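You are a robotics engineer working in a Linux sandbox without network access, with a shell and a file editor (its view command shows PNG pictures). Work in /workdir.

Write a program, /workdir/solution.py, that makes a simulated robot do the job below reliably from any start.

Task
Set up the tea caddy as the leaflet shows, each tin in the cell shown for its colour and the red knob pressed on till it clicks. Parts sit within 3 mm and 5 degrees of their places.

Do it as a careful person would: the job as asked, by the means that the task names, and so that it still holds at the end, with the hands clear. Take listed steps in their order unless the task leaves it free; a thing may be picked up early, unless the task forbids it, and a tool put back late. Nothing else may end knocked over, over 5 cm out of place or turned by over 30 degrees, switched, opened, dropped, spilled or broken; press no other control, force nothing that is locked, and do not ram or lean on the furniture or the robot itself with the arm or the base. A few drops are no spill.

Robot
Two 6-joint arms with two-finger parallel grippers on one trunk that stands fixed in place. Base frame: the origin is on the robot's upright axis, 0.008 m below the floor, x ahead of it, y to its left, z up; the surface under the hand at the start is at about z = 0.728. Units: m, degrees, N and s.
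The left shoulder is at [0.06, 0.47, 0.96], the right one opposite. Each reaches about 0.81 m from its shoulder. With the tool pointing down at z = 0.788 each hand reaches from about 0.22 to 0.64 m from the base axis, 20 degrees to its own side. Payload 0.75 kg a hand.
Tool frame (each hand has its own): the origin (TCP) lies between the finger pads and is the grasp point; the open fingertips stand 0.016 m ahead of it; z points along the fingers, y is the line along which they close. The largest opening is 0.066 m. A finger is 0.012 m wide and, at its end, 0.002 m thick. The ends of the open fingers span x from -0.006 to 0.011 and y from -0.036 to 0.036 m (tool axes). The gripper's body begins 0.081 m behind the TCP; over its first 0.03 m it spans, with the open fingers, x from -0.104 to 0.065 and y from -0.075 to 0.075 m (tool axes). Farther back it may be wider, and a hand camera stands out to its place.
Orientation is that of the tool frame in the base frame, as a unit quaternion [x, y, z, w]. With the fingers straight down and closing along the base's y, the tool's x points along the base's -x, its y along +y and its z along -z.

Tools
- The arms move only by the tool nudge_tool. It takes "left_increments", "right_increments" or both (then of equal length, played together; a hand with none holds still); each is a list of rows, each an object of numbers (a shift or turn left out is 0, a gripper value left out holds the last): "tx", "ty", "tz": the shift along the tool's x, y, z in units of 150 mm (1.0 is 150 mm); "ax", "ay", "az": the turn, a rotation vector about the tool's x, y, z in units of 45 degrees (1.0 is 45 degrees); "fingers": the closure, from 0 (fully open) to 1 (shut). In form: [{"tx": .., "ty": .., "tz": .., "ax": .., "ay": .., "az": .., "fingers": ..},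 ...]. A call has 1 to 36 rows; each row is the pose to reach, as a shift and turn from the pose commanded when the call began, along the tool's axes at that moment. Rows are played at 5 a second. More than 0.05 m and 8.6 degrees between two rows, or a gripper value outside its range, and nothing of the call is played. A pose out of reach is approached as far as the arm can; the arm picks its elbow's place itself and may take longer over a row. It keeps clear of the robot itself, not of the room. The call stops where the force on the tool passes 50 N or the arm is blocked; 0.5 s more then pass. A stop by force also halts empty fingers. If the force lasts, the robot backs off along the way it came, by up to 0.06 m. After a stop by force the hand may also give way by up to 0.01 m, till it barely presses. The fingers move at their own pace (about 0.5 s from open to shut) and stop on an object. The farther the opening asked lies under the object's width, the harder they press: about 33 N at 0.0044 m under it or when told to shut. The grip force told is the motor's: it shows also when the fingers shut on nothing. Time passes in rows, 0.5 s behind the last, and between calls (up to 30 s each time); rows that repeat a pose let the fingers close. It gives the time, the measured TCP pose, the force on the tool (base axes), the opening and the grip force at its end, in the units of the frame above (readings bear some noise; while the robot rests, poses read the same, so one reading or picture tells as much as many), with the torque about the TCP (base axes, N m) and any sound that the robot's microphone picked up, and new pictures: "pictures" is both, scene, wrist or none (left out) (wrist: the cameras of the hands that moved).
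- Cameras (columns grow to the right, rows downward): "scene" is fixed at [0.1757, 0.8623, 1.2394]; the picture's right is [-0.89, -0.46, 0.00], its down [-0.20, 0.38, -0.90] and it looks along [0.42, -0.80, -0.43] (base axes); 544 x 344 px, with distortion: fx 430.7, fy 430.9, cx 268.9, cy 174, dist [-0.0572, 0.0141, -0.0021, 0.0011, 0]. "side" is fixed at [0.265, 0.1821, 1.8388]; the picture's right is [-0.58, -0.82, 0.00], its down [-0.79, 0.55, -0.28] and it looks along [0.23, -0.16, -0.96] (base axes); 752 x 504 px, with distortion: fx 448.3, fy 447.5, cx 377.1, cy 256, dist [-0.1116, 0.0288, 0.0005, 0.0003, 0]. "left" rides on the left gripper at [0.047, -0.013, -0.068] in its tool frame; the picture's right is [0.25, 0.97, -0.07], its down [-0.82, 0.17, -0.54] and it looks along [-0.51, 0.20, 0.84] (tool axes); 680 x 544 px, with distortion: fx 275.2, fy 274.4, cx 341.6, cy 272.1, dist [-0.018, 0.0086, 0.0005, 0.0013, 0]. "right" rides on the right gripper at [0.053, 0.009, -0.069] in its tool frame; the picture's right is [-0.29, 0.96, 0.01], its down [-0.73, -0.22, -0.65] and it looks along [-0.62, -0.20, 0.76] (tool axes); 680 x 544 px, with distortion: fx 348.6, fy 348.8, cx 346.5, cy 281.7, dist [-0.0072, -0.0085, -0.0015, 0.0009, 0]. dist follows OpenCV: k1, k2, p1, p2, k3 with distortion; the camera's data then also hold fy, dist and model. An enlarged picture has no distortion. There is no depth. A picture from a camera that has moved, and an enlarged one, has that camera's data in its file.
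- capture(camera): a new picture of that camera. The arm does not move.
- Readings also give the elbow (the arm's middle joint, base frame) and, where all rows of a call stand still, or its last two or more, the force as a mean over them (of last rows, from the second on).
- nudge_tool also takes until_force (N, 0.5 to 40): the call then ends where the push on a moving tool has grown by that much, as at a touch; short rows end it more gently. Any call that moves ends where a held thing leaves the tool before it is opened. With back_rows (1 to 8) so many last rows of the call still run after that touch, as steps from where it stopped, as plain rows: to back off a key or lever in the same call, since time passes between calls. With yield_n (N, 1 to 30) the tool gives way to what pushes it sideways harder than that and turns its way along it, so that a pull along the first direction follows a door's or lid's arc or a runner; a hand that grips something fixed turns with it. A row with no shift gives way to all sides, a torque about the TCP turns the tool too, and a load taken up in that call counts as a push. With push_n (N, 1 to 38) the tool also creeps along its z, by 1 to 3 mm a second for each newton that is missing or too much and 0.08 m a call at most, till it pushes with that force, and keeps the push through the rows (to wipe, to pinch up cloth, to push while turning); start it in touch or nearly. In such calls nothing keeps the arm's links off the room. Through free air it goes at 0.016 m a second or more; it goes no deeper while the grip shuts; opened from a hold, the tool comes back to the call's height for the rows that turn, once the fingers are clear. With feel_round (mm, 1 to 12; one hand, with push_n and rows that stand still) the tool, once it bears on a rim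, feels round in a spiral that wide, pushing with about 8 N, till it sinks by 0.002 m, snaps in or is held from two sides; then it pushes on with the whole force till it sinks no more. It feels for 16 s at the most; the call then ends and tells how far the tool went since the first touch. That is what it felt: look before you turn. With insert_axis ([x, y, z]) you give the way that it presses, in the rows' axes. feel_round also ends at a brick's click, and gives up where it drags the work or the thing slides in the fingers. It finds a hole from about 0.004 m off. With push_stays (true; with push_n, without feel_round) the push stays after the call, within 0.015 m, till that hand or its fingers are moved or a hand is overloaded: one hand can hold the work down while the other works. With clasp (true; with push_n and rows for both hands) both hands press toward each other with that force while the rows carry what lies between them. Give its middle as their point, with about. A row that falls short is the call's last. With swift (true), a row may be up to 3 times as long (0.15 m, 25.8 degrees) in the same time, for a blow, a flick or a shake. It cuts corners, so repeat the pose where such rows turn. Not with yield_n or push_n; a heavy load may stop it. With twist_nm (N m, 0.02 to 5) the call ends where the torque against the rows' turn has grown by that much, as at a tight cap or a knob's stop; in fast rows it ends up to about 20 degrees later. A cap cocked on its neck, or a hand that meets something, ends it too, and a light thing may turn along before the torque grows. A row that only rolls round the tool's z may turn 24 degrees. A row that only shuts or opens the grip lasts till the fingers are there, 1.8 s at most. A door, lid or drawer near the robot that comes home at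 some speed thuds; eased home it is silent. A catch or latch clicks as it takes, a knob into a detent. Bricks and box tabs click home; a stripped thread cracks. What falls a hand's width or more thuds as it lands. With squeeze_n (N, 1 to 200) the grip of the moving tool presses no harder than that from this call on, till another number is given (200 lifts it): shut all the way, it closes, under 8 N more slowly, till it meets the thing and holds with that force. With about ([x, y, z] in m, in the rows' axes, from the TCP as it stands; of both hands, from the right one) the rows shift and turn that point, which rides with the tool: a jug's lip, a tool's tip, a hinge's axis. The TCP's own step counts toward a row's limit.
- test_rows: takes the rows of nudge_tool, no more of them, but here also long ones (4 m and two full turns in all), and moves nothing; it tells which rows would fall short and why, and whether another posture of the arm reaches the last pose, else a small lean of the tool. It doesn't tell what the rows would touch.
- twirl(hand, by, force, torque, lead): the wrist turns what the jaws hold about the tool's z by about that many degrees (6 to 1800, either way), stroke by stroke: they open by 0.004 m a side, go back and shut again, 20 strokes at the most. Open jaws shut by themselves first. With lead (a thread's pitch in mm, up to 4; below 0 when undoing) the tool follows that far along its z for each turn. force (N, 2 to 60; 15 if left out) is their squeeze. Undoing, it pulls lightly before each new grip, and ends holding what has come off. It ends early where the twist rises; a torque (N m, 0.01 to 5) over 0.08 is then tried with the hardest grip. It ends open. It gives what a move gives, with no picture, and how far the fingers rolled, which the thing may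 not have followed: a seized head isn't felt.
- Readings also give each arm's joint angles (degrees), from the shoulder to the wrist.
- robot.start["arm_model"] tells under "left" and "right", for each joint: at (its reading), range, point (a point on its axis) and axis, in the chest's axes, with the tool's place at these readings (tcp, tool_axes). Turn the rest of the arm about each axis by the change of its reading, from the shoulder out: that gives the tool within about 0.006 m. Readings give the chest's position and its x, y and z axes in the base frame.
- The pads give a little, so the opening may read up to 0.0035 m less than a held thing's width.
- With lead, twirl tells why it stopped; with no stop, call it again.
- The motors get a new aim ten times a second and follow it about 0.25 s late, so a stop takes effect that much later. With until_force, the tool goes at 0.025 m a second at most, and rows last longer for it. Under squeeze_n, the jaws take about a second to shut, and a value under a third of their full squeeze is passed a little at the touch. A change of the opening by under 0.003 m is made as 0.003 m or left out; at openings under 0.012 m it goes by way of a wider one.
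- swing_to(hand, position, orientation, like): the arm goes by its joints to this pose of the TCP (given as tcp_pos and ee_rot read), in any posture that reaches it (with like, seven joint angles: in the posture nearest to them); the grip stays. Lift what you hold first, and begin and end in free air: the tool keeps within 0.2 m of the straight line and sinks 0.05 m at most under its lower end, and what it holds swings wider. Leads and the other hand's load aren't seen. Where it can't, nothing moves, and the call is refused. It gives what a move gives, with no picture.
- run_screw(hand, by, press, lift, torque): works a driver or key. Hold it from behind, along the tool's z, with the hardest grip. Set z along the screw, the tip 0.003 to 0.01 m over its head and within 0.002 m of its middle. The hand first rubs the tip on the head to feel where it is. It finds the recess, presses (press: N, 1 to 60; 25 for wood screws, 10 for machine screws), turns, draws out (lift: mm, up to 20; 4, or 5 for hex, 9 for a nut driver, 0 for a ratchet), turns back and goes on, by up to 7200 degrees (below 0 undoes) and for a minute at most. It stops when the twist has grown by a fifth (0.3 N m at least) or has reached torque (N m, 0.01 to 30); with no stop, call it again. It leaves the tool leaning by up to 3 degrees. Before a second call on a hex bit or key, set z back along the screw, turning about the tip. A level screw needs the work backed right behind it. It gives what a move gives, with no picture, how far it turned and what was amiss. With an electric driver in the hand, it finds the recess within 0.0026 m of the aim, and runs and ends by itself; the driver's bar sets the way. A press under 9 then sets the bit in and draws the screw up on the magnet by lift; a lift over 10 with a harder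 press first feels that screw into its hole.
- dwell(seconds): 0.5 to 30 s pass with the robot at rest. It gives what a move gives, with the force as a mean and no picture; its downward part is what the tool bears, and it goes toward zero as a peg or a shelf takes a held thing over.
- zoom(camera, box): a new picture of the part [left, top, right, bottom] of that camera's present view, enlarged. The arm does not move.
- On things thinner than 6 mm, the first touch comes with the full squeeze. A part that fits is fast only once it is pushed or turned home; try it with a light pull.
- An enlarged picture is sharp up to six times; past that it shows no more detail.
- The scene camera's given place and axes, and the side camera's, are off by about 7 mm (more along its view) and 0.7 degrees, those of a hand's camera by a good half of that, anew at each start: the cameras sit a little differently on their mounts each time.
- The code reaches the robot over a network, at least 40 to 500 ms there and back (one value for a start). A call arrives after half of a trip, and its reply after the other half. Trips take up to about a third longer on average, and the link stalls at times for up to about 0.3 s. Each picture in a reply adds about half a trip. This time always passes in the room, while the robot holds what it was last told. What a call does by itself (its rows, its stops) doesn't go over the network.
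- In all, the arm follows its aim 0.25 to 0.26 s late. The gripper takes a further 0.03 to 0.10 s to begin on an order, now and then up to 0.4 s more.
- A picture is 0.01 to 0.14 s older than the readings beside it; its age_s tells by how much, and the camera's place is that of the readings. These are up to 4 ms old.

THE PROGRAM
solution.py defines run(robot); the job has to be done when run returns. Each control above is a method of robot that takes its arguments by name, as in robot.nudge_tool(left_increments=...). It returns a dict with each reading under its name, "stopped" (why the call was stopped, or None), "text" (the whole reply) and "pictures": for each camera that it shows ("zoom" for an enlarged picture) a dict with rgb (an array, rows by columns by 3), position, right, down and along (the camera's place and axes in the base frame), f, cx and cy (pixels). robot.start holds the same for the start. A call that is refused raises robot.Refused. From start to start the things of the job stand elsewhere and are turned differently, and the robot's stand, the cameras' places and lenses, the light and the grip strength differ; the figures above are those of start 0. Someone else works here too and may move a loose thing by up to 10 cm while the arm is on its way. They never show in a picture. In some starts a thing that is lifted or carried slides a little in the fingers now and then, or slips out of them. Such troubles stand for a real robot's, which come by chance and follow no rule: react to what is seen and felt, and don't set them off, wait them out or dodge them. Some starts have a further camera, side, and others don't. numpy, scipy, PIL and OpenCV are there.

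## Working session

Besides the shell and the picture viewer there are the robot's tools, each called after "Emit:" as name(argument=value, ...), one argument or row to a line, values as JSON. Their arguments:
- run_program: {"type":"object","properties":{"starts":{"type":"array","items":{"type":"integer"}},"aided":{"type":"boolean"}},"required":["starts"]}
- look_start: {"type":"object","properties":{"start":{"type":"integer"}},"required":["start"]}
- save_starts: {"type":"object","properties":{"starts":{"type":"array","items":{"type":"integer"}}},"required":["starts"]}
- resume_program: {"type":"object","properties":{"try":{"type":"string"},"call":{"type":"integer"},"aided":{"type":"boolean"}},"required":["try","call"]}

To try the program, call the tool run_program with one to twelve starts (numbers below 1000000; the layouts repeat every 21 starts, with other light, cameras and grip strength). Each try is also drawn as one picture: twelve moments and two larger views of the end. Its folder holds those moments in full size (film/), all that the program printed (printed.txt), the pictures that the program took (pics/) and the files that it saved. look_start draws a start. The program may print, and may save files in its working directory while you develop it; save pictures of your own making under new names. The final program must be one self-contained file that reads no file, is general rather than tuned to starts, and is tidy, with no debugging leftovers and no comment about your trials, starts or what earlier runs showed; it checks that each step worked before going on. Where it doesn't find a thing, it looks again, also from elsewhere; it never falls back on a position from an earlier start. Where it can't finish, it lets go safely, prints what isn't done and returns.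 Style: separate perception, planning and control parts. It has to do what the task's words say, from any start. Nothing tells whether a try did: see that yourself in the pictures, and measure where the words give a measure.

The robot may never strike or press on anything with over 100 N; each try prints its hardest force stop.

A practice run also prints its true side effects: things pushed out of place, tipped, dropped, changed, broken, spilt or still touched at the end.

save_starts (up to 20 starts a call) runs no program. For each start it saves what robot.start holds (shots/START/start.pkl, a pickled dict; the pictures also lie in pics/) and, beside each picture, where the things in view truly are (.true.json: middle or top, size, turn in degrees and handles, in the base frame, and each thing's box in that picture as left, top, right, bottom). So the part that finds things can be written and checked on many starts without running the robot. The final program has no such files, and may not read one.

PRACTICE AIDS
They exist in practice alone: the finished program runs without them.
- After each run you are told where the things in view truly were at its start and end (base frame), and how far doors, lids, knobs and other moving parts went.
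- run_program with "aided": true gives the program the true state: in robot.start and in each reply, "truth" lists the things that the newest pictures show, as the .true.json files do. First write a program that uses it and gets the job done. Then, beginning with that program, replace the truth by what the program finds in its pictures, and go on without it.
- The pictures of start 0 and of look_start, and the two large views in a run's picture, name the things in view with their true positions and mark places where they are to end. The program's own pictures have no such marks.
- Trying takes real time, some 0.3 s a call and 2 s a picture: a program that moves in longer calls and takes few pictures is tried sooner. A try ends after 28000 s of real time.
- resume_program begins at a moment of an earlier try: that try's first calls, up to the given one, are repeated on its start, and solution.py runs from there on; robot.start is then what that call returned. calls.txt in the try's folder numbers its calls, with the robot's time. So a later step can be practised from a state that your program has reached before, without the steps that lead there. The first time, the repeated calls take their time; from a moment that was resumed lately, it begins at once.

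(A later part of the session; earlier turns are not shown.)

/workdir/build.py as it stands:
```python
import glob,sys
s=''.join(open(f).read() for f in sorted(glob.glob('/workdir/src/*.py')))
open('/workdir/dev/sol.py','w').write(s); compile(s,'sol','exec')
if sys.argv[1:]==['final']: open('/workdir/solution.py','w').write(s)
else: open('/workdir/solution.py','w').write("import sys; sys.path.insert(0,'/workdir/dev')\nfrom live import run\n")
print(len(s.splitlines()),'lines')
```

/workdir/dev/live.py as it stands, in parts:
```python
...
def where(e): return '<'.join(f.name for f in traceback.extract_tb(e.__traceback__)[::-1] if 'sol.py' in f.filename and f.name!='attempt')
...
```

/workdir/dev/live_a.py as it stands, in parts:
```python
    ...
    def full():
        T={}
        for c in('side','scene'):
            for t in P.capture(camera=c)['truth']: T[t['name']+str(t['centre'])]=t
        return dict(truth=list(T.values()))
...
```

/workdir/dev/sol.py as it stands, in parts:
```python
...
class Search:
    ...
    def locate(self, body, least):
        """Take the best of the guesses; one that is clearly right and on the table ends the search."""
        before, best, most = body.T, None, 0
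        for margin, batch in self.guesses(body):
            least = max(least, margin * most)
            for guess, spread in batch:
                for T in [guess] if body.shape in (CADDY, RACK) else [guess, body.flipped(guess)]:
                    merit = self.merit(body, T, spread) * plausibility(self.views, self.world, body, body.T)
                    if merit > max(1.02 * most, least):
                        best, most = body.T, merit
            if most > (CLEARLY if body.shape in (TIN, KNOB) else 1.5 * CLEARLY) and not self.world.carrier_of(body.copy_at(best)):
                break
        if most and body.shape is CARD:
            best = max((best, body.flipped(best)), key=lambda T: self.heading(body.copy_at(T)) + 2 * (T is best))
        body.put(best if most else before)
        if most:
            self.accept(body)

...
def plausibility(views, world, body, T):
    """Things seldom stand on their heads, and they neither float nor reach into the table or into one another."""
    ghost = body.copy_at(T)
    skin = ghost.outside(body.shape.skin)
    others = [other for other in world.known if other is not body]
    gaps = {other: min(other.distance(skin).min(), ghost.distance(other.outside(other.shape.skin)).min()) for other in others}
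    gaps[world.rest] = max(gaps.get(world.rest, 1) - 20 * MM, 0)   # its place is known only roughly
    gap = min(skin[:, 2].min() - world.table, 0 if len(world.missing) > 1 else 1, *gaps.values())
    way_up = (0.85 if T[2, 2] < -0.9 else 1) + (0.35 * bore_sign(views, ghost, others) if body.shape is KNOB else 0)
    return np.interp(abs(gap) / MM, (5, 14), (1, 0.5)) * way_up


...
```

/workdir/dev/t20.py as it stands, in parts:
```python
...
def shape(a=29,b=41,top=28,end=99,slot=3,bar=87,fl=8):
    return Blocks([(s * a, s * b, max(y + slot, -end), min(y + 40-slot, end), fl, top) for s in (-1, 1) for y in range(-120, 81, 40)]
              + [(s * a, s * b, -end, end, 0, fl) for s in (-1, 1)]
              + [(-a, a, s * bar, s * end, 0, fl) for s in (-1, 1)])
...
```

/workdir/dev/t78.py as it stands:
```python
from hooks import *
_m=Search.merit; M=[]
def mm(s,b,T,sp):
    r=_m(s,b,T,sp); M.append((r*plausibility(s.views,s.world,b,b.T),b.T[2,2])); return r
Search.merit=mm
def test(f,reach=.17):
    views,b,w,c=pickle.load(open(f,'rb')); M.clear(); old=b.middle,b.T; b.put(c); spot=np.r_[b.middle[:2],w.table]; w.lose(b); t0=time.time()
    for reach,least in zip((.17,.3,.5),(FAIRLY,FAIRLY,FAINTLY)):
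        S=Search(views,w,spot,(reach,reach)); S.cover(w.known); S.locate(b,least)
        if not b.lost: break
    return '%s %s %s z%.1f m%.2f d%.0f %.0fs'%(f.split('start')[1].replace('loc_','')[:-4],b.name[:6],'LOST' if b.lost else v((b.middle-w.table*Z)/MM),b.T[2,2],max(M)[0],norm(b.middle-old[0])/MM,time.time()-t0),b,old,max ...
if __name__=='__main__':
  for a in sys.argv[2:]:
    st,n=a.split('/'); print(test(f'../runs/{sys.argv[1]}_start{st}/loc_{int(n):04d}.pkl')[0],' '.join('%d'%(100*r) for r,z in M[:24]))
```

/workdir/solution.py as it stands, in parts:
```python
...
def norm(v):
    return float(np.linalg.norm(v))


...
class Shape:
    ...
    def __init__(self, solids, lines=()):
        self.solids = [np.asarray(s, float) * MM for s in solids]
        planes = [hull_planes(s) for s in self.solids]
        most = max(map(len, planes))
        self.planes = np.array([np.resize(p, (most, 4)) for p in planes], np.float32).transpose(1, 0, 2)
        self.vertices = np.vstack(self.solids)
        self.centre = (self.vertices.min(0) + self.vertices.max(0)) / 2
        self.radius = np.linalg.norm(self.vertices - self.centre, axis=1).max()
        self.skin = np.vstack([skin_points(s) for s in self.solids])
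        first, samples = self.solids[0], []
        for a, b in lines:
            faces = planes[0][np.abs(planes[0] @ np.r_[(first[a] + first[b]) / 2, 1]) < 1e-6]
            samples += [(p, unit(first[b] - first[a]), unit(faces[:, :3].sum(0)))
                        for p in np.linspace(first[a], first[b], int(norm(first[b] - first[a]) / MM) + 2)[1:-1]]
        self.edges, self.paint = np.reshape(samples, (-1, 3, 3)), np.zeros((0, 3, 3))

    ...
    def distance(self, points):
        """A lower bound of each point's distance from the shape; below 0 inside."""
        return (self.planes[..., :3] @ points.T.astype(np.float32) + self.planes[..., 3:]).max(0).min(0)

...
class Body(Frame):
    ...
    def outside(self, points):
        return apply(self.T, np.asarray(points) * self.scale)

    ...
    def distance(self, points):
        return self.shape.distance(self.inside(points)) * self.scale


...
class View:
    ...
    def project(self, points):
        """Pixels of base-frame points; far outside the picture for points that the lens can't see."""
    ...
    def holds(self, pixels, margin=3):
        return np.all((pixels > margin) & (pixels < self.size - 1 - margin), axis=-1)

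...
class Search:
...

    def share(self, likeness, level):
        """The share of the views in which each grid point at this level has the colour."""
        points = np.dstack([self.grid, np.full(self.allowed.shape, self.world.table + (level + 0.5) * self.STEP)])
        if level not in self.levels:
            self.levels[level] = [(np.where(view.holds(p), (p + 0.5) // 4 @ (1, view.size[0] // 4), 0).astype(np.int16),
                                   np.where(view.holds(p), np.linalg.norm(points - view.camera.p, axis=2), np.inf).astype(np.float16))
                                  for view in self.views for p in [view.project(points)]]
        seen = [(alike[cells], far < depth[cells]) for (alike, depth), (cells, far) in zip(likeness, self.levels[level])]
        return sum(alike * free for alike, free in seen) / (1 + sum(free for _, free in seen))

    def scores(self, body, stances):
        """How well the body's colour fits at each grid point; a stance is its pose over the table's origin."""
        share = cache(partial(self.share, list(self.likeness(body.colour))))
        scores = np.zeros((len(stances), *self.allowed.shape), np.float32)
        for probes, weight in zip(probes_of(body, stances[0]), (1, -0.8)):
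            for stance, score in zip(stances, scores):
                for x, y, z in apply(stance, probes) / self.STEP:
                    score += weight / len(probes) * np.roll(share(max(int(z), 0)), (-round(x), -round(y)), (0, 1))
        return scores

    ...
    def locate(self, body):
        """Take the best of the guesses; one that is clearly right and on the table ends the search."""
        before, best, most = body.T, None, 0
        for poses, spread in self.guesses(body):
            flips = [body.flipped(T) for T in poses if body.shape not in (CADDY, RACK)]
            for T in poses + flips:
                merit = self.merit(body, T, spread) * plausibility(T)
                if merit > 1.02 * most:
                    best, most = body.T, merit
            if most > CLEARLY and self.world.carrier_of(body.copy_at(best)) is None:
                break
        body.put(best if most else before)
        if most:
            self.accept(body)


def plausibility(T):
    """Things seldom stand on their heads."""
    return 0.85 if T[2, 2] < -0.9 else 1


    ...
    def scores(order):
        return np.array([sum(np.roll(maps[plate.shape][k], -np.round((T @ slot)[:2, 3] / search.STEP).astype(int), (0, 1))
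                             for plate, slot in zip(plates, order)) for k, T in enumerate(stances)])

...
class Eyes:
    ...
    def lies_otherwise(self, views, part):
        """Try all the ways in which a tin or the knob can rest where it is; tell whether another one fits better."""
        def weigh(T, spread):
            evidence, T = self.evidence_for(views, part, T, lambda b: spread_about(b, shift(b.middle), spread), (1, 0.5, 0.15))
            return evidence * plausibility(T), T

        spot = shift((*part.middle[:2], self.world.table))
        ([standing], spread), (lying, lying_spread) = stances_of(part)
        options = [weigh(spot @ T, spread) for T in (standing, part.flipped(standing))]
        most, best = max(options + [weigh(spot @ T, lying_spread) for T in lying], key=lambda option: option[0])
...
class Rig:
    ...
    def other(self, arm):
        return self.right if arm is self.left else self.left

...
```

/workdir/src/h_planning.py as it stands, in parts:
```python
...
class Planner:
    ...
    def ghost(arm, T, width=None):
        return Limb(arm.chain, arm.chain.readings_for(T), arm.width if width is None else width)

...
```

```bash
cd /workdir && PYTHONPATH=. python3 - <<'E'
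from dev.ed import *
sub('b_shapes','''        first, samples = self.solids[0], []
''','''        cloud = np.random.default_rng(0).uniform(self.vertices.min(0), self.vertices.max(0), (300, 3))
        self.core = cloud[self.distance(cloud) < 0]
        first, samples = self.solids[0], []
''')
cut('f_finding','    def share(self, likeness, level):','    def scores(self','''    def sights(self, points):
        """For each view, the pixels of these points and how far away they are."""
        return [(np.where(view.holds(p), (p + 0.5) // 4 @ (1, view.size[0] // 4), 0).astype(np.int16),
                 np.where(view.holds(p), np.linalg.norm(points - view.camera.p, axis=-1), np.inf).astype(np.float16))
                for view in self.views for p in [view.project(points)]]

    @staticmethod
    def votes(likeness, sights):
        """For each point, how many views show it in the colour, and how many show it at all."""
        seen = [(alike[cells], far < depth[cells]) for (alike, depth), (cells, far) in zip(likeness, sights)]
        return sum(alike * free for alike, free in seen), sum(free for _, free in seen)

    def share(self, likeness, level):
        """The share of the views in which each grid point at this level has the colour."""
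        if level not in self.levels:
            height = np.full(self.allowed.shape, self.world.table + (level + 0.5) * self.STEP)
            self.levels[level] = self.sights(np.dstack([self.grid, height]))
        alike, shown = self.votes(likeness, self.levels[level])
        return alike / (1 + shown)

''')
sub('f_finding','''        before, best, most = body.T, None, 0
        for margin''','''        def weigh(T, spread):
            merit = self.merit(body, T, spread) * plausibility(self.views, self.world, body, body.T)
            alike, shown = self.votes(likeness, self.sights(body.outside(body.shape.core)))
            return merit * min(4 * alike.sum() / (1 + shown.sum()), 1)

        before, best, most, likeness = body.T, None, 0, list(self.likeness(body.colour))
        for margin''')
sub('f_finding','''                    merit = self.merit(body, T, spread) * plausibility(self.views, self.world, body, body.T)
                    if merit''','''                    merit = weigh(T, spread)
                    if merit''')
sub('f_finding','''    skin = ghost.outside(body.shape.skin)
''','''    skin, core = ghost.outside(body.shape.skin), ghost.outside(body.shape.core)
''')
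sub('f_finding','''    way_up = (0.85''','''    overlap = sum(np.mean(other.distance(core) < 0) for other in others if other is not world.rest)
    way_up = (0.85''')
sub('f_finding','(5, 14), (1, 0.5)) * way_up','(5, 14), (1, 0.5)) * np.interp(overlap, (0.15, 0.5), (1, 0)) * way_up')
E
python3 build.py; cp bak/solution_036.py solution.py; cd dev; grep -n "_shape\|__reduce" hooks.py | head -3; python3 t78.py 043 297/168 297/175 297/191 297/255 297/264 294/477 | cut -c1-150; cat ../src/h_planning.py
```

```text
2994 lines
21:    def __reduce__(s): return (int,())
65:def _shape(n): return getattr(sol,n)
66:def _red(s): return (_shape,(_S[id(s)],)) if id(s) in _S else object.__reduce_ex__(s,2)
297/0168 short  [493.7 377.1 28.6] z1.0 m1.48 d469 13s 86 90 146 119 99 99 145 119 98 99 146 119 0 0 0 0 51 48 0 0 0 0 0 0
297/0175 short  [494.6 373.3 28.3] z1.0 m0.86 d456 3s 0 0 0 0 0 0 0 0 0 0 0 0 0 0 0 0 0 0 0 0 0 0 0 0
297/0191 short  LOST z1.0 m0.00 d0 9s 0 0 0 0 0 0 0 0 0 0 0 0 0 0 0 0 0 0 0 0 0 0 0 0
297/0255 short  [495.5 374.9 28.5] z1.0 m1.11 d502 3s 0 0 0 0 0 0 0 0 0 0 0 0 0 0 0 0 0 0 0 0 0 0 0 0
297/0264 short  [368.5 45.4 2.3] z0.0 m0.67 d82 3s 0 0 0 0 0 0 0 0 57 67 0 0 0 0 0 0 0 0 0 0 0 0 9 0
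294/0477 card [292.3 376.6 5.4] z0.0 m1.22 d0 33s 23 20 0 0 0 0 0 0 0 0 0 0 0 0 0 0 0 0 0 0 0 0 0 0


# =============================================================================
# Planning: grips, viewpoints and routes that keep clear of everything
# =============================================================================

class Obstacles:
    def __init__(self, bodies, floor):
        self.bodies, self.floor = bodies, floor
        self.skins = [body.outside(body.shape.skin) for body in bodies]
        self.lo, self.hi = (np.reshape([f(skin, axis=0) for skin in self.skins], (-1, 3)) for f in (np.min, np.max))

    def gap(self, bodies, most):
        """The least distance between the bodies and the obstacles, counted up to `most`."""
        for body in bodies:
            skin = body.outside(body.shape.skin)
            lo, hi = skin.min(0) - most, skin.max(0) + most
            most = min(most, skin[:, 2].min() - self.floor)
            for k in np.flatnonzero(np.all((self.lo < hi) & (self.hi > lo), axis=1)):
                mine = skin[np.all((skin > self.lo[k] - most) & (skin < self.hi[k] + most), axis=1)]
                theirs = self.skins[k][np.all((self.skins[k] > lo) & (self.skins[k] < hi), axis=1)]
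                most = min(self.bodies[k].distance(mine).min(initial=most), body.distance(theirs).min(initial=most))
                if most < -2 * MM:
                    return float(most)
        return float(most)


def pinch(point, azimuth, lean):
    """The tool's pose when it pinches a point from above, leaning along the azimuth."""
    R = turn(Z * azimuth * DEG) @ turn(Y * (180 - lean) * DEG)
    return pose(R, point - R @ PINCH)


def spun(T, count=24):
    return [T @ pose(turn(Z * 2 * np.pi * k / count)) for k in range(count)]


class Station:
    """Where a part is taken or left: its equally good poses, the hand's way out, and the fingers' opening."""

    def __init__(self, poses, way_out, width, ignore=(), crowd=()):
        self.poses, self.way_out, self.width, self.ignore, self.crowd = poses, way_out, width, ignore, crowd


class Planner:
    def __init__(self, world, arms):
        self.world, self.arms = world, arms
        self.variety, self.dice = 0, np.random.default_rng(0)

    def whim(self):
        """A random extra cost, so that a choice that has failed repeatedly isn't made again."""
        return self.variety * self.dice.random()

    def obstacles(self, arm=None, ignore=(), crowd=()):
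        """All things but those in this arm's hand."""
        bodies = [b for b in self.world.known if b not in ignore and not (arm and b.rides_on(arm.tool))]
        return Obstacles([*bodies, *crowd, self.world.trunk], self.world.table)

    def other_arm(self, arm):
        return Obstacles([body for other in self.arms if other is not arm for body in other.bodies], 0)

    @staticmethod
    def ghost(arm, T, width=None):
        return Limb(arm.chain, arm.chain.readings_for(T), arm.width if width is None else width)

    def _best_stand(self, arm, grip, station, obstacles, bound):
        """The cheapest of a station's poses for this grip, if one costs less than the bound."""
        options, most = [], 1 + 0.06 * self.variety
        for T in station.poses:
            strain = arm.chain.strain(T @ grip)
            if strain <= most:
                strain = max(strain, arm.chain.strain(shift(station.way_out) @ T @ grip))
            if strain <= most:
                options.append((0.5 * strain ** 2 + 0.03 * abs(arm.chain.solve(T @ grip)[5])
                                + 0.3 * (1 + (T @ grip)[2, 2]), T))
        best = None
        for cost, T in sorted(options, key=lambda option: option[0]):
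            if cost >= bound:
                break
            gap = 10 * MM
            for share in (0, 0.4, 1):
                gap = obstacles.gap(self.ghost(arm, shift(share * station.way_out) @ T @ grip, station.width).outer, gap)
                total = cost + ((10 * MM - gap) / (6 * MM)) ** 3 if gap > -2 * MM else np.inf
                if total >= bound:
                    break
            else:
                bound, best = total, T
        return bound, best

    def choose(self, arm, part, grips, stations, bound=20.0):
        """The best of the (cost, grip) pairs: its whole cost, the grip and the part's pose at each station."""
        obstacles = [self.obstacles(None, (part, *station.ignore), station.crowd) for station in stations]
        best = None
        for cost, grip in sorted(((cost + self.whim(), grip) for cost, grip in grips), key=lambda option: option[0]):
            poses = []
            while cost < bound and len(poses) < len(stations):
                more, T = self._best_stand(arm, grip, stations[len(poses)], obstacles[len(poses)], bound - cost)
                cost = np.inf if T is None else cost + more
                poses.append(T)
            if cost < bound:
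                bound, best = cost, (cost, grip, poses)
        return best

    def _waypoints(self, chain, corners):
        """Joint readings, a row apart, along straight lines in joint space."""
        path = [corners[0]]
        for a, b in zip(corners, corners[1:]):
            poses = [chain.forward(q) for q in np.linspace(a, b, 7)]
            steps = np.array([difference(A, B) for A, B in zip(poses, poses[1:])])
            rows = max(6 * np.linalg.norm(steps[:, :3], axis=1).max() / 0.03,
                       6 * np.linalg.norm(steps[:, 3:], axis=1).max() / (6.5 * DEG), np.abs(b - a).max() / (8 * DEG))
            path += list(np.linspace(a, b, int(np.ceil(rows - 0.01)) + 1)[1:])
        return path

    def route(self, arm, goal, width=None):
        """A path to the goal: straight if that is free, else raised and drawn in toward the shoulder."""
        chain, obstacles, other = arm.chain, self.obstacles(arm), self.other_arm(arm)
        ghost = Limb(chain, arm.q, max(arm.width, width or 0))
        load = [b.copy_at(b.local, ghost.tool) for b in self.world.known if b.parent is arm.tool]

        def gap(q):
            ghost.q = q
            ghost.place()
            return obstacles.gap(load + ghost.outer, other.gap(load + ghost.outer, 50 * MM) / 2)

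        def lifted(q, rise, draw):
            T = shift(rise * Z) @ chain.forward(q)
            w = chain.wrist(T)
            out = min(max(norm(w[:2]) - draw, min(norm(w[:2]), 0.3)), np.sqrt(max(REACH ** 2 - w[2] ** 2, 0.04)))
            q = chain.solve(shift((out / norm(w[:2]) - 1) * w * (1, 1, 0)) @ T)
            return np.clip(q, chain.limits[:, 0] + 4 * DEG, chain.limits[:, 1] - 4 * DEG)

        start, end, floor = arm.q, chain.readings_for(goal), self.world.floor
        rising = bool(self.world.missing) and min(arm.tool.p[2], goal[2, 3]) < floor + 40 * MM
        obstacles.floor = self.world.table if rising else floor
        ends = [(chain.forward(q)[:3, 3], gap(q) - 2 * MM) for q in (start, end)]
        if ends[1][1] < -3 * MM:
            return None
        top = max(p[2] for p, _ in ends)
        legs = [(start, ends[0][0], 0.4), (start, ends[0][0], 1), (end, ends[1][0], 1), (end, ends[1][0], 0.4)]
        ways = [[lifted(q, share * max(top + rise - p[2], 0), draw * (share == 1)) for q, p, share in legs]
                for draw in (0, 0.12) for rise in (-0.12, -0.06, 0, 0.04, 0.08, 0.13, 0.2) if top + rise > floor]
        best, most, least = None, -np.inf, min(5 * MM, *(g for _, g in ends))
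        for corners in ways if rising else [[], *ways]:
            path, spare = self._waypoints(chain, [start, *corners, end]), 0
            for q in path[1:-1]:
                found = gap(q)
                need = min(22 * MM, *(g + 0.15 * norm(ghost.tool.p - p) for p, g in ends))
                spare = min(spare, found - need)
                if spare <= most or found < least:
                    break
            else:
                best, most = path[1:] or path, spare
                if spare == 0:
                    break
        return best

    def ways_apart(self, arm):
        """Short straight moves through free room that widen the gap between the arms, the best first."""
        obstacles, other, options = self.obstacles(arm), self.other_arm(arm), []
        room, gap = obstacles.gap(arm.outer, 10 * MM) - MM, other.gap(arm.outer, 50 * MM)
        for way in itertools.product((-1, 0, 1), (-1, 0, 1), (0.2, 1)):
            goal = shift(50 * MM * unit(np.array(way))) @ arm.tool.T
            ghosts = [self.ghost(arm, between(arm.tool.T, goal, share)).outer for share in (0.3, 1)]
            gain = sum(other.gap(ghost, 0.1) - gap for ghost in ghosts)
            if gap < 45 * MM and gain > 0 and arm.chain.strain(goal) < 1 and obstacles.gap(sum(ghosts, []), 10 * MM) > room:
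                options.append((gain, goal[:3, 3] - arm.tool.p))
        return [way for _, way in sorted(options, key=lambda option: -option[0])]

    @staticmethod
    def gaze(chain, eye, target, roll):
        """The tool's pose with its camera at eye and the target just beyond the fingertips in the picture."""
        sight, wanted = unit(PINCH + 11 * MM * X - chain.mount[:3, 3]), unit(np.subtract(target, eye))
        out = np.subtract(eye, chain.shoulder)
        R = turn(Z * (np.arctan2(out[1], out[0]) + roll * DEG)) @ turn(Y * np.pi)
        R = turn(unit(np.cross(R @ sight, wanted)) * np.arccos(np.clip(R @ sight @ wanted, -1, 1))) @ R
        return pose(R, eye - R @ chain.mount[:3, 3])

    def viewpoints(self, arm, points, distance, elevation, crowd=(), ignore=(), along=None):
        """Tool poses from which this arm sees the points, the best first.

        crowd: bodies that will be near. along: a line along which to look, if that can be done.
        """
        chain, target = arm.chain, points.mean(0)
        things = [b for b in [*self.world.known, self.world.trunk, *crowd] if b not in ignore and not b.rides_on(arm.tool)]
        obstacles, options = Obstacles(things, self.world.floor), []
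        for azimuth, rise, far in itertools.product(range(0, 360, 20), (-12, 0, 12, 24), (1, 1.25, 1.6)):
            eye = target + far * distance * turn(Z * azimuth * DEG) @ turn(-Y * (elevation + rise) * DEG) @ X
            if norm(eye - chain.shoulder) > REACH + 0.12:
                continue
            cost = 4 * np.mean(first_hits(eye, points, things)[0] < 1) + abs(rise) / 24 + 2 * (far - 1) + 2 * self.whim()
            if along is not None:
                cost += 6 * max(0.65 - abs(unit(eye - target) @ along), 0)
            for roll in range(-120, 121, 40):
                T = self.gaze(chain, eye, target, roll)
                if chain.strain(T) < 0.7:
                    options.append((cost + 0.25 * np.abs(chain.solve(T) - arm.q).max(), T))
        for _, T in sorted(options, key=lambda option: option[0]):
            if obstacles.gap(self.ghost(arm, T, OPENING).outer, 40 * MM) > 35 * MM:
                yield T


# Camera places (left arm; mirrored for the right), points looked at, the hand's roll and opening.
SURVEY = [((0.36, 0.42, 1.20), (0.50, 0.38), 0, 66), ((0.48, 0.34, 1.20), (0.62, 0.28), 70, 66),
          ((0.46, 0.24, 1.12), (0.60, 0.02), -50, 48), ((0.39, 0.14, 1.10), (0.62, 0.00), 30, 66),
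          ((0.32, 0.08, 1.08), (0.62, 0.00), 80, 30), ((0.27, 0.22, 1.21), (0.48, 0.04), -10, 66),
          ((0.30, 0.30, 1.08), (0.62, 0.02), 0, 48), ((0.28, 0.42, 1.20), (0.28, 0.20), -70, 66),
          ((0.28, 0.42, 1.12), (0.17, 0.20), -35, 66)]


def work_place(planner, caddy):
    """A pose of the caddy in which both hands can work on it from above, and for which little has to be cleared."""
    world, small, places = planner.world, planner.world.small, []
    rest = planner.obstacles(ignore=[*world.group(caddy), *small, world.rod, *(arm.held for arm in planner.arms)])
    rest.floor, rod = 0, Obstacles([world.rod] * (world.rod.parent is None), 0)
    for x, y, yaw in itertools.product(np.arange(0.265, 0.34, 0.01), np.arange(-0.02, 0.07, 0.02), (-100, -90, -80)):
        ghost = caddy.copy_at(pose(turn(Z * yaw * DEG), (x, y, world.table)))
        gap = rest.gap([ghost], 50 * MM)
        near = [b for b in small if ghost.distance(b.outside(b.shape.skin)).min() < 20 * MM]
        if gap > 8 * MM:
            gap = rod.gap([ghost], gap)
            places.append((((50 * MM - gap) / (20 * MM)) ** 2 + 20 * (gap < 8 * MM) + len(near) + ((y - 0.02) / 0.04) ** 2
                           + ((x - 0.29) / 0.04) ** 2 + abs(yaw + 90) / 20, ghost.T))
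    return min(places, key=lambda place: place[0], default=(0, caddy.T))[1]


def plan_carry(planner, caddy, goal, room):
    """The caddy's poses on a way over all things, and each hand's grip; None if a hand can't manage."""
    obstacles = planner.obstacles(ignore=planner.world.group(caddy))

    def height(T):
        clear = (h for h in np.arange(20, 130, 5) * MM if obstacles.gap([caddy.copy_at(shift(h * Z) @ T)], room + MM) > room)
        return next(clear, 130 * MM)

    flat = [between(caddy.T, goal, share) for share in np.linspace(0, 1, 12)]
    heights, grips = list(map(height, flat[1:-1])), {}
    way = [shift(max(heights[max(k - 3, 0):k + 2]) * Z) @ T for k, T in enumerate(flat)]
    for arm in planner.arms:
        bound = 20.0
        for cost, grip in post_grips(caddy, -arm.chain.side):
            thickness = (POST if abs(grip[0, 1]) > 0.5 else 43.8) * MM * caddy.scale
            ends = [Station([T], -55 * MM * (T @ grip)[:3, 2], min(thickness + 24 * MM, OPENING)) for T in (caddy.T, goal)]
            joints = np.array([arm.chain.solve(T @ grip) for T in way])
            if np.abs(np.diff(joints, axis=0)).max() < 25 * DEG:
                plan = planner.choose(arm, caddy, [(cost, grip)], ends + [Station([T], 0 * Z, thickness) for T in way[::2]], bound)
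                if plan:
                    bound, grips[arm] = plan[0], (grip, ends[0], thickness)
    return (way, grips) if len(grips) == 2 else None


def plan_drawing(planner, body, awkwardness):
    """A one-handed slide through free room to where the body's awkwardness (m) is least."""
    obstacles = planner.obstacles(ignore=planner.world.group(body))
    obstacles.floor, options = 0, []
    for x, y, yaw in itertools.product(np.arange(-0.12, 0.13, 0.02), np.arange(-0.12, 0.13, 0.02), (-20, -10, 0, 10, 20)):
        ghost = body.copy_at(pose(turn(Z * yaw * DEG), body.middle + (x, y, 0)) @ shift(-body.middle) @ body.T)
< truncated lines 267-279 >
...t: max(
        norm(ghost.at(-arm.chain.side * LENGTH, 0, HOLE) - arm.chain.shoulder) for arm in planner.arms))


def plan_drawing_clear(planner, rod):
    """A slide that brings the middle of a fallen rod out into the open, within the right hand's reach."""
    others = np.vstack(planner.obstacles(ignore=[rod]).skins)[:, :2]

    def awkwardness(ghost):
        room = np.linalg.norm(others - ghost.middle[:2], axis=1).min()
        return 2 * max(0.1 - room, 0) + max(abs(norm(ghost.middle - planner.arms[1].chain.shoulder) - 0.5) - 0.1, 0)

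    return plan_drawing(planner, rod, awkwardness)


def post_grips(caddy, end):
    x = end * (LENGTH + POST / 2) * MM * caddy.scale
    return [((lean / 35) ** 2 + 0.3 * (azimuth % 180 == 0), pinch(np.array([x, 0, 118 * MM * caddy.scale]), azimuth, lean))
            for azimuth in (0, 90, 180, 270) for lean in range(-70, 71, 7)]


def grips_on(part):
    """The ways to hold a part, as pairs of a cost and the tool's pose in the part's frame."""
    top = part.shape.vertices[:, 2].max() * part.scale
    if part.shape in (TIN, KNOB):
        depth = (18 if part.shape is TIN else 11) * MM
        if part.upright:
            outermost = [(6.5, pinch((top - 0.7 * depth) * Z - np.sign(lean) * thickness_of(part) / 6 * X, 0, lean))
                         for lean in (-91, -84, -70, -63, 63, 70, 84, 91)]
            return [((lean / 35) ** 2, pinch((top - depth) * Z, 0, lean)) for lean in range(-84, 85, 7)] + outermost
        return [(abs(lean) / 90, pinch(np.interp(abs(lean), (70, 110), (top - depth, depth)) * Z, 0, lean))
                for lean in range(-175, 180, 10)]
    places = {SHORT: [(19, 14, 0.5), (30, 14, 0.75), (40, 14, 1)], CARD: [(0, 14, 0), (25, 14, 0.6)],
              LONG: [(19, 14, 0.5), (30, 14, 0.75), (19, 9, 1.2), (85, 14, 6)]}[part.shape]
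    return [(cost + (lean / 30) ** 2 + 0.2 * (x * np.cos(azimuth * DEG) < 0),
             pinch(np.array([x * MM, 0, top - depth * MM]), azimuth, lean))
            for aside, depth, cost in places for x in sorted({-aside, aside}) for azimuth in (0, 180) for lean in range(-56, 57, 8)]


def bottom_grips(plate):
    return [(cost + 1, plate.flipped(pose()) @ grip) for cost, grip in grips_on(plate)]


def edge_grips(plate):
    """Grips across the height of a divider that lies flat."""
    return [(abs(x) / 40 + (lean / 30) ** 2, pose(turn(X * np.pi / 2), (plate.shape.centre + x * MM * X) * plate.scale)
             @ pinch(np.zeros(3), azimuth, lean))
            for x in (-24, 24, -42, 42, -56, 56) for azimuth in (0, 180) for lean in range(-48, 49, 8) if plate.shape is not CARD]


def grasp_pose(part, grip):
    """The tool's pose for this grip. A plate that leans in its slot is taken upright, or it would wedge there."""
    T, lean = part.T @ grip @ shift(PINCH), np.arcsin(np.clip(part.T[2, 1], -1, 1))
    if part.shape in (SHORT, LONG, CARD) and abs(lean) < 6 * DEG:
        T[:3, :3] = turn(-lean * part.T[:3, 0]) @ T[:3, :3]
    return T @ shift(-PINCH)


def thickness_of(part, grip=pose()):
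    """What lies between the pads, with the tool at this pose in the part's frame."""
    plate = DIVIDER_HEIGHT if abs(grip[2, 1]) > 0.7 else PLATE
    size = {TIN: 2 * TIN_RADIUS, KNOB: 2 * KNOB_RADIUS, ROD: 2 * ROD_RADIUS, RACK: 12, CADDY: 10}.get(part.shape, plate)
    return size * MM * part.scale


def twins(part, T):
    """The poses in which a part looks the same as at T."""
    return spun(T, 24 if isinstance(part.shape, Turned) else 1 if part.shape is CARD else 2)


def source_of(part, ignore=()):
    rise, room = {LONG: (85, 8), TIN: (45, 22), KNOB: (45, 24), ROD: (45, 20)}.get(part.shape, (40, 8))
    if part.parent is not None and part.parent.shape is CADDY:
        rise, room = 65, 8
    return Station(twins(part, part.T), rise * MM * Z, min(thickness_of(part) + room * MM, OPENING), ignore)


class Move:
    """A planned pick and place."""

    def __init__(self, arm, part, stations, plan):
        self.arm, self.part, self.source, self.target = arm, part, stations[0], stations[-1]
        self.cost, self.grip, self.poses = plan


def plan_move(planner, arm, part, target, bound=20.0, grips=None):
    """A move of the part to the target; a part that is in the hand keeps its grip."""
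    if arm.held is part:
        stations, grips = [target], [(0, inverse(part.local))]
    else:
        stations, grips = [source_of(part), target], grips or grips_on(part)
    plan = planner.choose(arm, part, grips, stations, bound)
    return plan and Move(arm, part, stations, plan)


def plan_lift(planner, arms, plate):
    """Any grip by which a fallen plate can be lifted, with nothing else between the fingers."""
    best = None
    for arm, grips, T in itertools.product(arms, (grips_on(plate) + bottom_grips(plate), edge_grips(plate)), spun(plate.T, 2)):
        if grips:
            stations = [Station([T], 50 * MM * Z, min(thickness_of(plate, grips[0][1]) + room * MM, OPENING)) for room in (14, 4)]
            plan = planner.choose(arm, plate, grips, stations, best.cost if best else 24)
            best = Move(arm, plate, stations, plan) if plan else best
    if best is None:
        raise Trouble(f"no grip for the {plate.name}")
    return best


def plan_exchange(planner, giver, taker, grips, *onward):
    """The taker's move with the giver's plate, from a pose in the air between the arms to any onward stations."""
    plate, edge, best = giver.held, -np.sign(grips[0][1][2, 2]), None
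    obstacles = planner.obstacles(ignore=[plate])
    for rise, yaw, roll in itertools.product((0.2, 0.27), range(0, 360, 30), (-45, 45, -65, 65, -25, 25, -85, 85)):
        T = pose(turn(Z * yaw * DEG) @ turn(X * roll * DEG), (0.45, 0, planner.world.table + rise)) @ shift(-plate.shape.centre)
        if giver.chain.strain(T @ inverse(plate.local)) < 0.8:
            offering = planner.ghost(giver, T @ inverse(plate.local), min(giver.width + 16 * MM, OPENING))
            if obstacles.gap([plate.copy_at(T), *offering.outer], 25 * MM) > 20 * MM:
                stations = [Station([T], 45 * MM * edge * T[:3, 2], 24 * MM, crowd=offering.bodies), *onward]
                plan = planner.choose(taker, plate, grips, stations, best.cost if best else 20)
                best = Move(taker, plate, stations, plan) if plan else best
    return best


def free_spots(planner, part, arms, avoid=()):
    """Places on the table that these arms reach and that leave room round the part, the best first."""
    world = planner.world
    grid = np.array([(x, y, world.table + 15 * MM) for x in np.arange(0.3, 0.63, 0.02) for y in np.arange(-0.5, 0.5, 0.02)])
    others = [b for b in [*world.known, *avoid] if b is not part and b.parent is None]
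    room = np.min([np.linalg.norm((grid[:, None] - b.outside(b.shape.skin))[..., :2], axis=2).min(1) for b in others], axis=0)
    reach = np.max([np.linalg.norm((grid - arm.chain.shoulder)[:, :2], axis=1) for arm in arms], axis=0)
    cost = (np.maximum(0.1 - room, 0) / 0.03) ** 2 + (np.maximum(np.abs(reach - 0.46) - 0.08, 0) / 0.05) ** 2
    cost += np.linalg.norm(grid - part.p, axis=1) + 100 * (room < 0.045)
    while cost.min() < 100:
        spot = grid[np.argmin(cost)]
        yield shift((*spot[:2], world.table))
        cost += 100 * (np.linalg.norm(grid - spot, axis=1) < 0.05)


def plan_laying(planner, arm, avoid=()):
    """The tool's pose in which its load, as it is held now, touches the table and nothing else."""
    part, obstacles = arm.held, planner.obstacles(arm, crowd=avoid)
    low, obstacles.floor = part.outside(part.shape.vertices)[:, 2].min(), planner.world.table - 6 * MM
    for spot in free_spots(planner, part, [arm], avoid):
        way = shift(spot[:3, 3] - (*part.middle[:2], low))
        goal = way @ arm.tool.T
        if arm.chain.strain(goal) < 1 and obstacles.gap([part.copy_at(way @ part.T), *planner.ghost(arm, goal).outer], 6 * MM) > 5 * MM:
            return goal
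    return None


def parking_moves(planner, arm, part, arms, avoid=(), count=6):
    """Moves that stand the part on a free spot; failing that, a fallen part is laid there with its top toward the arm."""
    width = min(thickness_of(part) + 20 * MM, OPENING)
    laid = shift(thickness_of(part) / 2 * Z) @ LYING @ shift(-part.shape.centre * part.scale)
    for turns in [()] if part.upright else [(), (-30, 0, 30), (-90, -60, 60, 90), (-150, -120, 120, 150, 180)]:
        for spot in itertools.islice(free_spots(planner, part, arms, avoid), count):
            toward = np.arctan2(*(arm.chain.shoulder - spot[:3, 3])[1::-1])
            poses = [T for yaw in turns for T in spun(spot @ pose(turn(Z * (toward + yaw * DEG))) @ laid)]
            move = plan_move(planner, arm, part, Station(poses or spun(spot), 45 * MM * Z, width), 9 if part.upright else 12)
            if move:
                yield move


def plan_handover(planner, giver, taker, part, target):
    """The giver's move to the spot from which the taker can best bring the part to the target."""
    def cost(move):
        stand = part.T, part.parent
        part.put(move.poses[-1])
        onward = plan_move(planner, taker, part, target, 10)
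        part.put(*stand)
        return move.cost + 2 * onward.cost if onward else np.inf

    return min(parking_moves(planner, giver, part, planner.arms, count=14), key=cost, default=None)


def plan_access(planner, arm, part, arms, avoid=()):
    """A move that parks the part, or else one of the loose things that keep the hand from it."""
    small = [b for b in planner.world.small if b is not part and not arm.held]
    lane = [part.copy_at(shift(part.p + far * unit((arm.chain.shoulder - part.p) * (1, 1, 0))))
            for far in (0, 0.06, 0.12, 0.18)]
    move = next(parking_moves(planner, arm, part, arms, avoid), None)
    if not move and planner.choose(arm, part, grips_on(part), [source_of(part, small)]):
        for other in sorted(small, key=lambda b: norm(b.p - lane[1].p) + 0.1 * planner.whim())[:3]:
            move = move or next(parking_moves(planner, arm, other, [arm], [*avoid, *lane]), None)
    if move is None:
        raise Trouble(f"the {arm.name} hand can't get at the {part.name}")
    return move


def plan_slide(planner, arms, body, goal):
    """A grip on the rod, a rail of the rack, or a wall or post of the caddy, by which it can be slid to the goal."""
    if body.shape is ROD:
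        holds = [((0, 0, z), Z) for z in range(40, 310, 22)]
    elif body.shape is RACK:
        holds = [((x, y, 16), Y) for x in (-35, 35) for y in (-60, -20, 20, 60)]
    else:
        holds = [((x, y, RIM - 14), X) for x in (-97, -32, 32, 97) for y in (5 - WIDTH, WIDTH - 5) if y < 0 or abs(x) > 70]
        holds += [((end * (LENGTH + POST / 2), 0, 108), Y) for end in (-1, 1)]
    holds = [(body.at(*point), np.arctan2(*(body.T[:3, :3] @ along)[1::-1]) / DEG) for point, along in holds]
    grips = [((lean / 35) ** 2 + norm((point - body.middle)[:2]) / 0.04, inverse(body.T) @ pinch(point, azimuth + half, lean))
             for point, azimuth in holds for half in (0, 180) for lean in range(-64, 65, 8)]
    stations = [Station([body.T], 45 * MM * Z, 30 * MM), Station([goal], 45 * MM * Z, 30 * MM, planner.world.group(body))]
    moves = [Move(arm, body, stations, plan) for arm in arms for plan in [planner.choose(arm, body, grips, stations)] if plan]
    if not moves:
        raise Trouble(f"no grip on the {body.name}")
    return min(moves, key=lambda move: move.cost)


def plan_rack_near(planner, arm, plate, target):
    """The shortest slide of the rack after which the hand can take this plate, if there is one."""
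    rack, stand = planner.world.rack, planner.world.rack.T
    for far in np.arange(0.02, 0.15, 0.01):
        goal = shift(far * unit((arm.chain.shoulder - plate.p) * (1, 1, 0))) @ stand
        rack.put(goal)
        move = plan_move(planner, arm, plate, target, 8)
        easy = move and arm.chain.strain(shift(move.source.way_out) @ move.poses[0] @ move.grip) < 0.8
        rack.put(stand)
        if easy:
            with contextlib.suppress(Trouble):
                return plan_slide(planner, [arm], rack, goal)
    return None


def rod_seat(caddy, out=0.0):
    """The rod's pose in the caddy when it is drawn out by so many nominal mm."""
    return pose(turn(-Y * np.pi / 2), np.array([LENGTH + POST + ROD_HEAD + out, 0, HOLE]) * MM * caddy.scale)


def plan_threading(planner, caddy, rod):
    """The right hand's move through the first post, if still needed, and the left hand's through the second."""
    left, right = planner.arms

    def grips(z, sign):
        return [(((lean - 22) / 15) ** 2, pinch(z * MM * rod.scale * Z, 0, side * (90 + sign * lean)))
                for side in (-1, 1) for lean in range(8, 44, 7)]

    def out(distance):
        return distance * MM * caddy.scale * caddy.T[:3, 0]

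    width = thickness_of(rod) + 20 * MM
    for hold in [rod.inside(apply(right.tool.T, PINCH))[2] / MM] if right.held else (122, 140, 105, 158):
        halfway = hold - ROD_HEAD + 28
        target = Station(spun(caddy.T @ rod_seat(caddy, halfway)), out(ROD_LENGTH + 10 - halfway), width)
        through = not right.held and (planner.world.rod_to_go or np.inf) < halfway + 40
        first = None if through else plan_move(planner, right, rod, target, grips=grips(hold, 1))
        if first or through:
            crowd = planner.ghost(right, first.poses[-1] @ first.grip, width).bodies if first else []
            stations = [Station(spun(caddy.T @ rod_seat(caddy)), out(halfway), width, crowd=crowd)]
            plan = planner.choose(left, rod, grips(ROD_LENGTH - 68, -1), stations)
            if plan:
                return first, Move(left, rod, stations, plan)
    return None


def plan_rod_home(planner, caddy, rod):
    """The left hand's move that takes the rod home along its axis, without spinning it."""
    home = caddy.T @ rod_seat(caddy)
    home = home @ pose(turn(Z * yaw_of(inverse(home) @ rod.T)))
    return Move(planner.arms[0], rod, [Station([home], 0 * Z, thickness_of(rod) + 20 * MM)], (0, inverse(rod.local), [home]))


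def pressing_room():
    """A pressing hand's aim lies nearer to the trunk than the hand, and the robot keeps that aim off its trunk."""
    return [Body("trunk", TRUNK, "grey", shift(35 * MM * X))]


def plan_touch(planner, arm, part, z, facing):
    """How the fingertips get onto the end face of a round part that lies at z and faces up or down its axis."""
    point = (z * part.scale + facing * 2.2) * MM * Z
    grips = [((lean / 20) ** 2, pinch(point, 0, 90 - 90 * facing + lean)) for lean in range(-40, 41, 10)]
    stations = [Station(spun(part.T), facing * 35 * MM * part.T[:3, 2], 8 * MM, crowd=pressing_room())]
    plan = planner.choose(arm, part, grips, stations)
    if plan is None:
        raise Trouble(f"the {arm.name} hand can't press on the {part.name}")
    return Move(arm, part, stations, plan)
```

```bash
cd /workdir && cp -r src bak/14; cd dev; cat t82.py | cut -c1-200; grep -v "fit \|  \. \|settle\|feed" ../runs/043_start299/log.txt | awk '$1>=575' | cut -c1-170 | head -50; grep JUDGE ../runs/043_start308/log.txt | grep "knob\|rod"; grep -h JUDGE ../runs/04[13]*/log.txt | grep "knob\|rod" | cut -d' ' -f4- | paste - - | head -24; sed -n 1,104p ../src/d_kinematics.py
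```

```text
from hooks import *
def end(run):
    f=sorted(glob.glob(f'../runs/{run}/ck_*'),key=lambda f:int(f.split('_')[-1][:-4]))[-1]
    job=pickle.load(open(f,'rb'))[0]; w=pickle.load(open(f'../runs/{run}/world.pkl','rb')); job.world=job.planner.world=w; return job,w
if __name__=='__main__':
    job,w=end('042_start281')
    for k in range(4):
        job.planner.variety=k; t0=time.time()
        try: m=plan_access(job.planner,job.right,w.tins['purple'],[job.right]); print(k,m.part.name,m.cost,time.time()-t0)
        except Trouble as e: print(k,e,time.time()-t0)
    for r in ('042_start277','042_start280'):
        job,w=end(r); job.planner.variety=0
        for p in w.plates:
            if p.parent is not w.caddy:
                t0=time.time()
                try: m=plan_lift(job.planner,job.arms,p); s=(m.arm.name,round(m.cost,1),v(apply(m.grip,PINCH)/MM),v(m.grip[:3,2]))
                except Trouble as e: s=e
                print(r,p.name,v((inverse(w.rack.T)@p.T)[:3,3]/MM),v((inverse(w.rack.T)@p.T)[:3,2]),s,round(time.time()-t0,1))
576 902s   gone [] of 3
576 902s STAND_IN purple tin
576 902s PARK
583 914s TAKE right teal tin
594 931s LET_GO right
598 935s PARK
602 945s TAKE right green tin
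611 968s LET_GO right
615 972s PARK
616 979s !! ['right hand out of reach, approached as far as the arm can: row 31 (row 31: joint 2 at its end (1 is at the shoulder); short by 0.012 m and 0.0 degrees)'] [0
618 980s PRINT 618 Trouble: a pose was out of reach. play<follow<travel<hover<reach_f
618 980s RECOVER purple tin
618 980s REVIEW purple tin
619 982s WATCH right
621 986s WATCH right
623 988s WATCH right
625 991s   gone [] of 1
625 991s STAND_IN purple tin
625 991s PRINT 625 Trouble: the right hand can't get at the purple tin. plan_access<plan_small<lower_tin
625 991s RECOVER purple tin
627 997s REVIEW purple tin
628 998s WATCH right
630 1002s WATCH right
632 1004s WATCH right
635 1015s   gone ['purple tin'] of 1
635 1015s   found purple tin [668.2 -42.8 750.4] [-33.6 85.6 33.5]
635 1015s STAND_IN purple tin
635 1015s PRINT 635 Trouble: the right hand can't get at the purple tin. plan_access<plan_small<lower_tin
635 1015s RECOVER purple tin
637 1023s REVIEW purple tin
638 1024s WATCH right
640 1027s WATCH right
642 1031s WATCH right
644 1034s   gone [] of 1
644 1034s STAND_IN purple tin
644 1034s PRINT 644 Trouble: the right hand can't get at the purple tin. plan_access<plan_small<lower_tin
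644 1034s GIVE_UP
646 1040s JUDGE caddy true [-0.2 -0.2 0.2] belief [0.0 0.0 0.0]
646 1040s JUDGE short divider true [-0.4 0.9 -0.1] belief [0.2 0.5 -0.7]
646 1040s JUDGE short divider true [-0.2 -0.2 -0.1] belief [0.2 0.7 -0.4]
646 1040s JUDGE short divider true [-0.0 -0.3 -0.1] belief [-0.4 -0.8 -0.5]
646 1040s JUDGE long divider true [0.8 -0.2 -0.1] belief [-0.1 -0.3 -0.6]
646 1040s JUDGE card true [-0.3 -0.4 0.1] belief [-0.5 -0.3 -1.2]
646 1040s JUDGE orange tin true [0.5 0.1 -0.9] belief [0.9 0.2 -0.0]
1018 1598s JUDGE rod true [-4.3 -1.4 0.6] belief [0.0 0.0 0.0]
1018 1598s JUDGE knob true [-4.8 -1.1 0.6] belief [0.0 0.0 0.0]
rod true [0.3 -0.6 0.5] belief [0.0 0.0 0.0]	knob true [0.4 -0.4 0.7] belief [0.0 0.0 0.0]
rod true [0.5 0.4 -0.8] belief [0.0 0.0 0.0]	knob true [0.7 0.8 -0.6] belief [0.0 0.0 0.0]
rod true [0.6 -1.7 -0.1] belief [0.0 0.0 0.0]	knob true [1.0 -0.8 0.1] belief [0.0 0.0 0.0]
rod true [0.6 -0.7 0.9] belief [0.0 0.0 0.0]	knob true [0.6 0.4 1.2] belief [0.0 0.0 0.0]
rod true [-0.1 -0.9 0.9] belief [0.0 0.0 0.0]	knob true [-0.4 -0.8 1.0] belief [0.0 0.0 0.0]
rod true [-0.0 -1.2 0.2] belief [0.0 0.0 0.0]	knob true [0.2 -1.2 0.4] belief [0.0 0.0 0.0]
rod true [0.6 -0.6 0.9] belief [0.0 0.0 0.0]	knob true [0.8 -0.3 1.1] belief [0.0 0.0 0.0]
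rod true [0.2 -0.0 0.5] belief [0.0 0.0 0.0]	knob true [-0.4 -0.7 0.6] belief [0.0 0.0 0.0]
rod true [-2.6 -0.5 -0.1] belief [0.0 0.0 0.0]	knob true [-2.4 -0.4 -0.0] belief [0.0 0.0 0.0]
rod true [-0.9 -0.9 -0.6] belief [0.0 0.0 0.0]	knob true [-0.6 -1.3 -0.6] belief [0.0 0.0 0.0]
rod true [-0.8 0.2 -0.7] belief [0.0 0.0 0.0]	rod true [0.7 -1.2 0.2] belief [0.0 0.0 0.0]
knob true [0.8 -1.1 0.4] belief [0.0 0.0 0.0]	rod true [-4.3 -1.4 0.6] belief [0.0 0.0 0.0]
knob true [-4.8 -1.1 0.6] belief [0.0 0.0 0.0]	rod true [0.4 -0.4 0.2] belief [0.0 0.0 0.0]
knob true [0.6 0.0 0.4] belief [0.0 0.0 0.0]	rod true [-0.6 -1.3 0.5] belief [0.0 0.0 0.0]
knob true [-0.2 -0.5 0.6] belief [0.0 0.0 0.0]	rod true [-2.4 0.3 0.3] belief [0.0 0.0 0.0]
knob true [-2.3 -0.3 0.4] belief [0.0 0.0 0.0]	


# =============================================================================
# The arms as the program knows them
# =============================================================================

UPPER_ARM, FOREARM, HAND, CRANK = 0.30585, 0.3, 0.1997, 0.196
REACH = 0.596
MOVING_JOINTS = [0, 1, 3, 4, 5, 6]


class Chain:
    """One arm's kinematics, with the errors of its readings and the mount of its camera."""

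    def __init__(self, name, start):
        model = start["arm_model"][name]
        self.name, self.side = name, 1 if name == "left" else -1
        self.shoulder = np.add(start["chest position"], model["point"][1])
        self.signs = np.where([1, 0, 0, 1, 0, 1], np.sign(model["axis"][0][2]), 1)
        self.limits = np.array(model["range"])[MOVING_JOINTS] * DEG
        self.limits[4, 0] = 12 * DEG   # a straight wrist would make the forearm spin
        self.offsets, self.sag = np.zeros(6), np.zeros(6)
        self.mount = inverse(self.forward(self.read(start))) @ camera_pose(start["pictures"][name])
        self.palm = palm_shape(self.mount[:3, 3])

    def frames(self, q):
        """The poses of upper arm, forearm and tool."""
        waist = turn(Z * q[0])
        upper = pose(waist @ turn(Y * (q[1] + CRANK)), self.shoulder)
        fore = pose(waist @ turn(Y * (q[1] + q[2])), apply(upper, Z * UPPER_ARM))
        R = fore[:3, :3] @ turn(Z * q[3]) @ turn(Y * q[4]) @ turn(Z * q[5])
        return upper, fore, pose(R, apply(fore, Z * FOREARM) + HAND * R[:, 2])

    def forward(self, q):
        return self.frames(q)[2]

    def jacobian(self, q, point=(0, 0, 0)):
        """Shift of a point of the tool, and the tool's turn, per turn of each joint."""
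        upper, fore, tool = self.frames(q)
        axes = np.array([Z, upper[:3, 1], fore[:3, 1], fore[:3, 2], fore[:3, :3] @ turn(Z * q[3]) @ Y, tool[:3, 2]])
        pivots = np.array([self.shoulder] * 2 + [fore[:3, 3]] * 2 + [apply(fore, Z * FOREARM)] * 2)
        return np.vstack([np.cross(axes, apply(tool, point) - pivots).T, axes.T])

    def wrist(self, T):
        return T[:3, 3] - HAND * T[:3, 2] - self.shoulder

    def solve(self, T):
        w = self.wrist(T)
        bend = np.arccos(np.clip((w @ w - UPPER_ARM ** 2 - FOREARM ** 2) / (2 * UPPER_ARM * FOREARM), -1, 1))
        lean = np.arctan2(norm(w[:2]), w[2]) - np.arctan2(FOREARM * np.sin(bend), UPPER_ARM + FOREARM * np.cos(bend))
        waist = np.arctan2(w[1], w[0])
        M = (turn(Z * waist) @ turn(Y * (lean + bend))).T @ T[:3, :3]
        return np.array([waist, lean - CRANK, bend + CRANK, np.arctan2(M[1, 2], M[0, 2]),
                         np.arccos(np.clip(M[2, 2], -1, 1)), np.arctan2(M[2, 1], -M[2, 0])])

    def read(self, reply):
        """The joint readings, sharpened by the finer reading of the tool's pose."""
        q = np.array(reply[self.name + "_joint angles"])[MOVING_JOINTS] * self.signs * DEG
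        T = self.forward(q)
        gap = np.r_[reply[self.name + "_tcp_pos"] - T[:3, 3],
                    rotvec(Rotation.from_quat(reply[self.name + "_ee_rot"]).as_matrix() @ T[:3, :3].T)]
        J, weights = self.jacobian(q), np.repeat([200.0, 1.0], 3)
        return q + np.linalg.solve(J.T * weights @ J + np.eye(6), J.T @ (weights * gap))

    def levers(self, q):
        """The lever of the hand's weight about each joint."""
        return -self.jacobian(q, (-0.01, 0, -0.1))[2]

    def error(self, q):
        return self.offsets + self.sag * self.levers(q)

    def readings_for(self, T):
        """The joint readings at which the tool truly stands at T."""
        q = self.solve(T)
        return q - self.error(q - self.offsets)

    def strain(self, T):
        """0 for an easy posture, 1 where the arm's range ends."""
        reach = norm(self.wrist(T))
        if reach > REACH:
            return 1 + (reach - REACH) / 0.03
        q = self.solve(T) - self.offsets
        room = np.minimum(q - self.limits[:, 0], self.limits[:, 1] - q).min()
        return max(0, 1 + (reach - REACH) / 0.03, 1 - (room - 3 * DEG) / (12 * DEG), 1 + (0.2 - reach) / 0.04)


class Limb:
    """The bodies of an arm at one moment. trim is what a picture has added to the tool's pose."""

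    def __init__(self, chain, q, width):
        self.chain, self.q, self.width, self.trim = chain, q, width, pose()
        self.tool = Body("hand", chain.palm, "grey", pose())
        self.camera = Frame(chain.mount, self.tool)
        self.fingers = [Body("finger", shape, "grey", pose(), parent=self.tool) for shape in FINGERS]
        self.links = [Body("arm", shape, "grey", pose()) for shape in LINKS]
        self.bodies = [self.tool, *self.fingers, *self.links]
        self.outer = [self.tool, *self.fingers, self.links[1]]
        self.place()

    def place(self):
        self.links[0].local, self.links[1].local, tool = self.chain.frames(self.q + self.chain.error(self.q))
        self.tool.local, self.camera.local = tool @ self.trim, self.chain.mount
        for finger, side in zip(self.fingers, (-1, 1)):
            finger.local = shift(side * self.width / 2 * Y)
```

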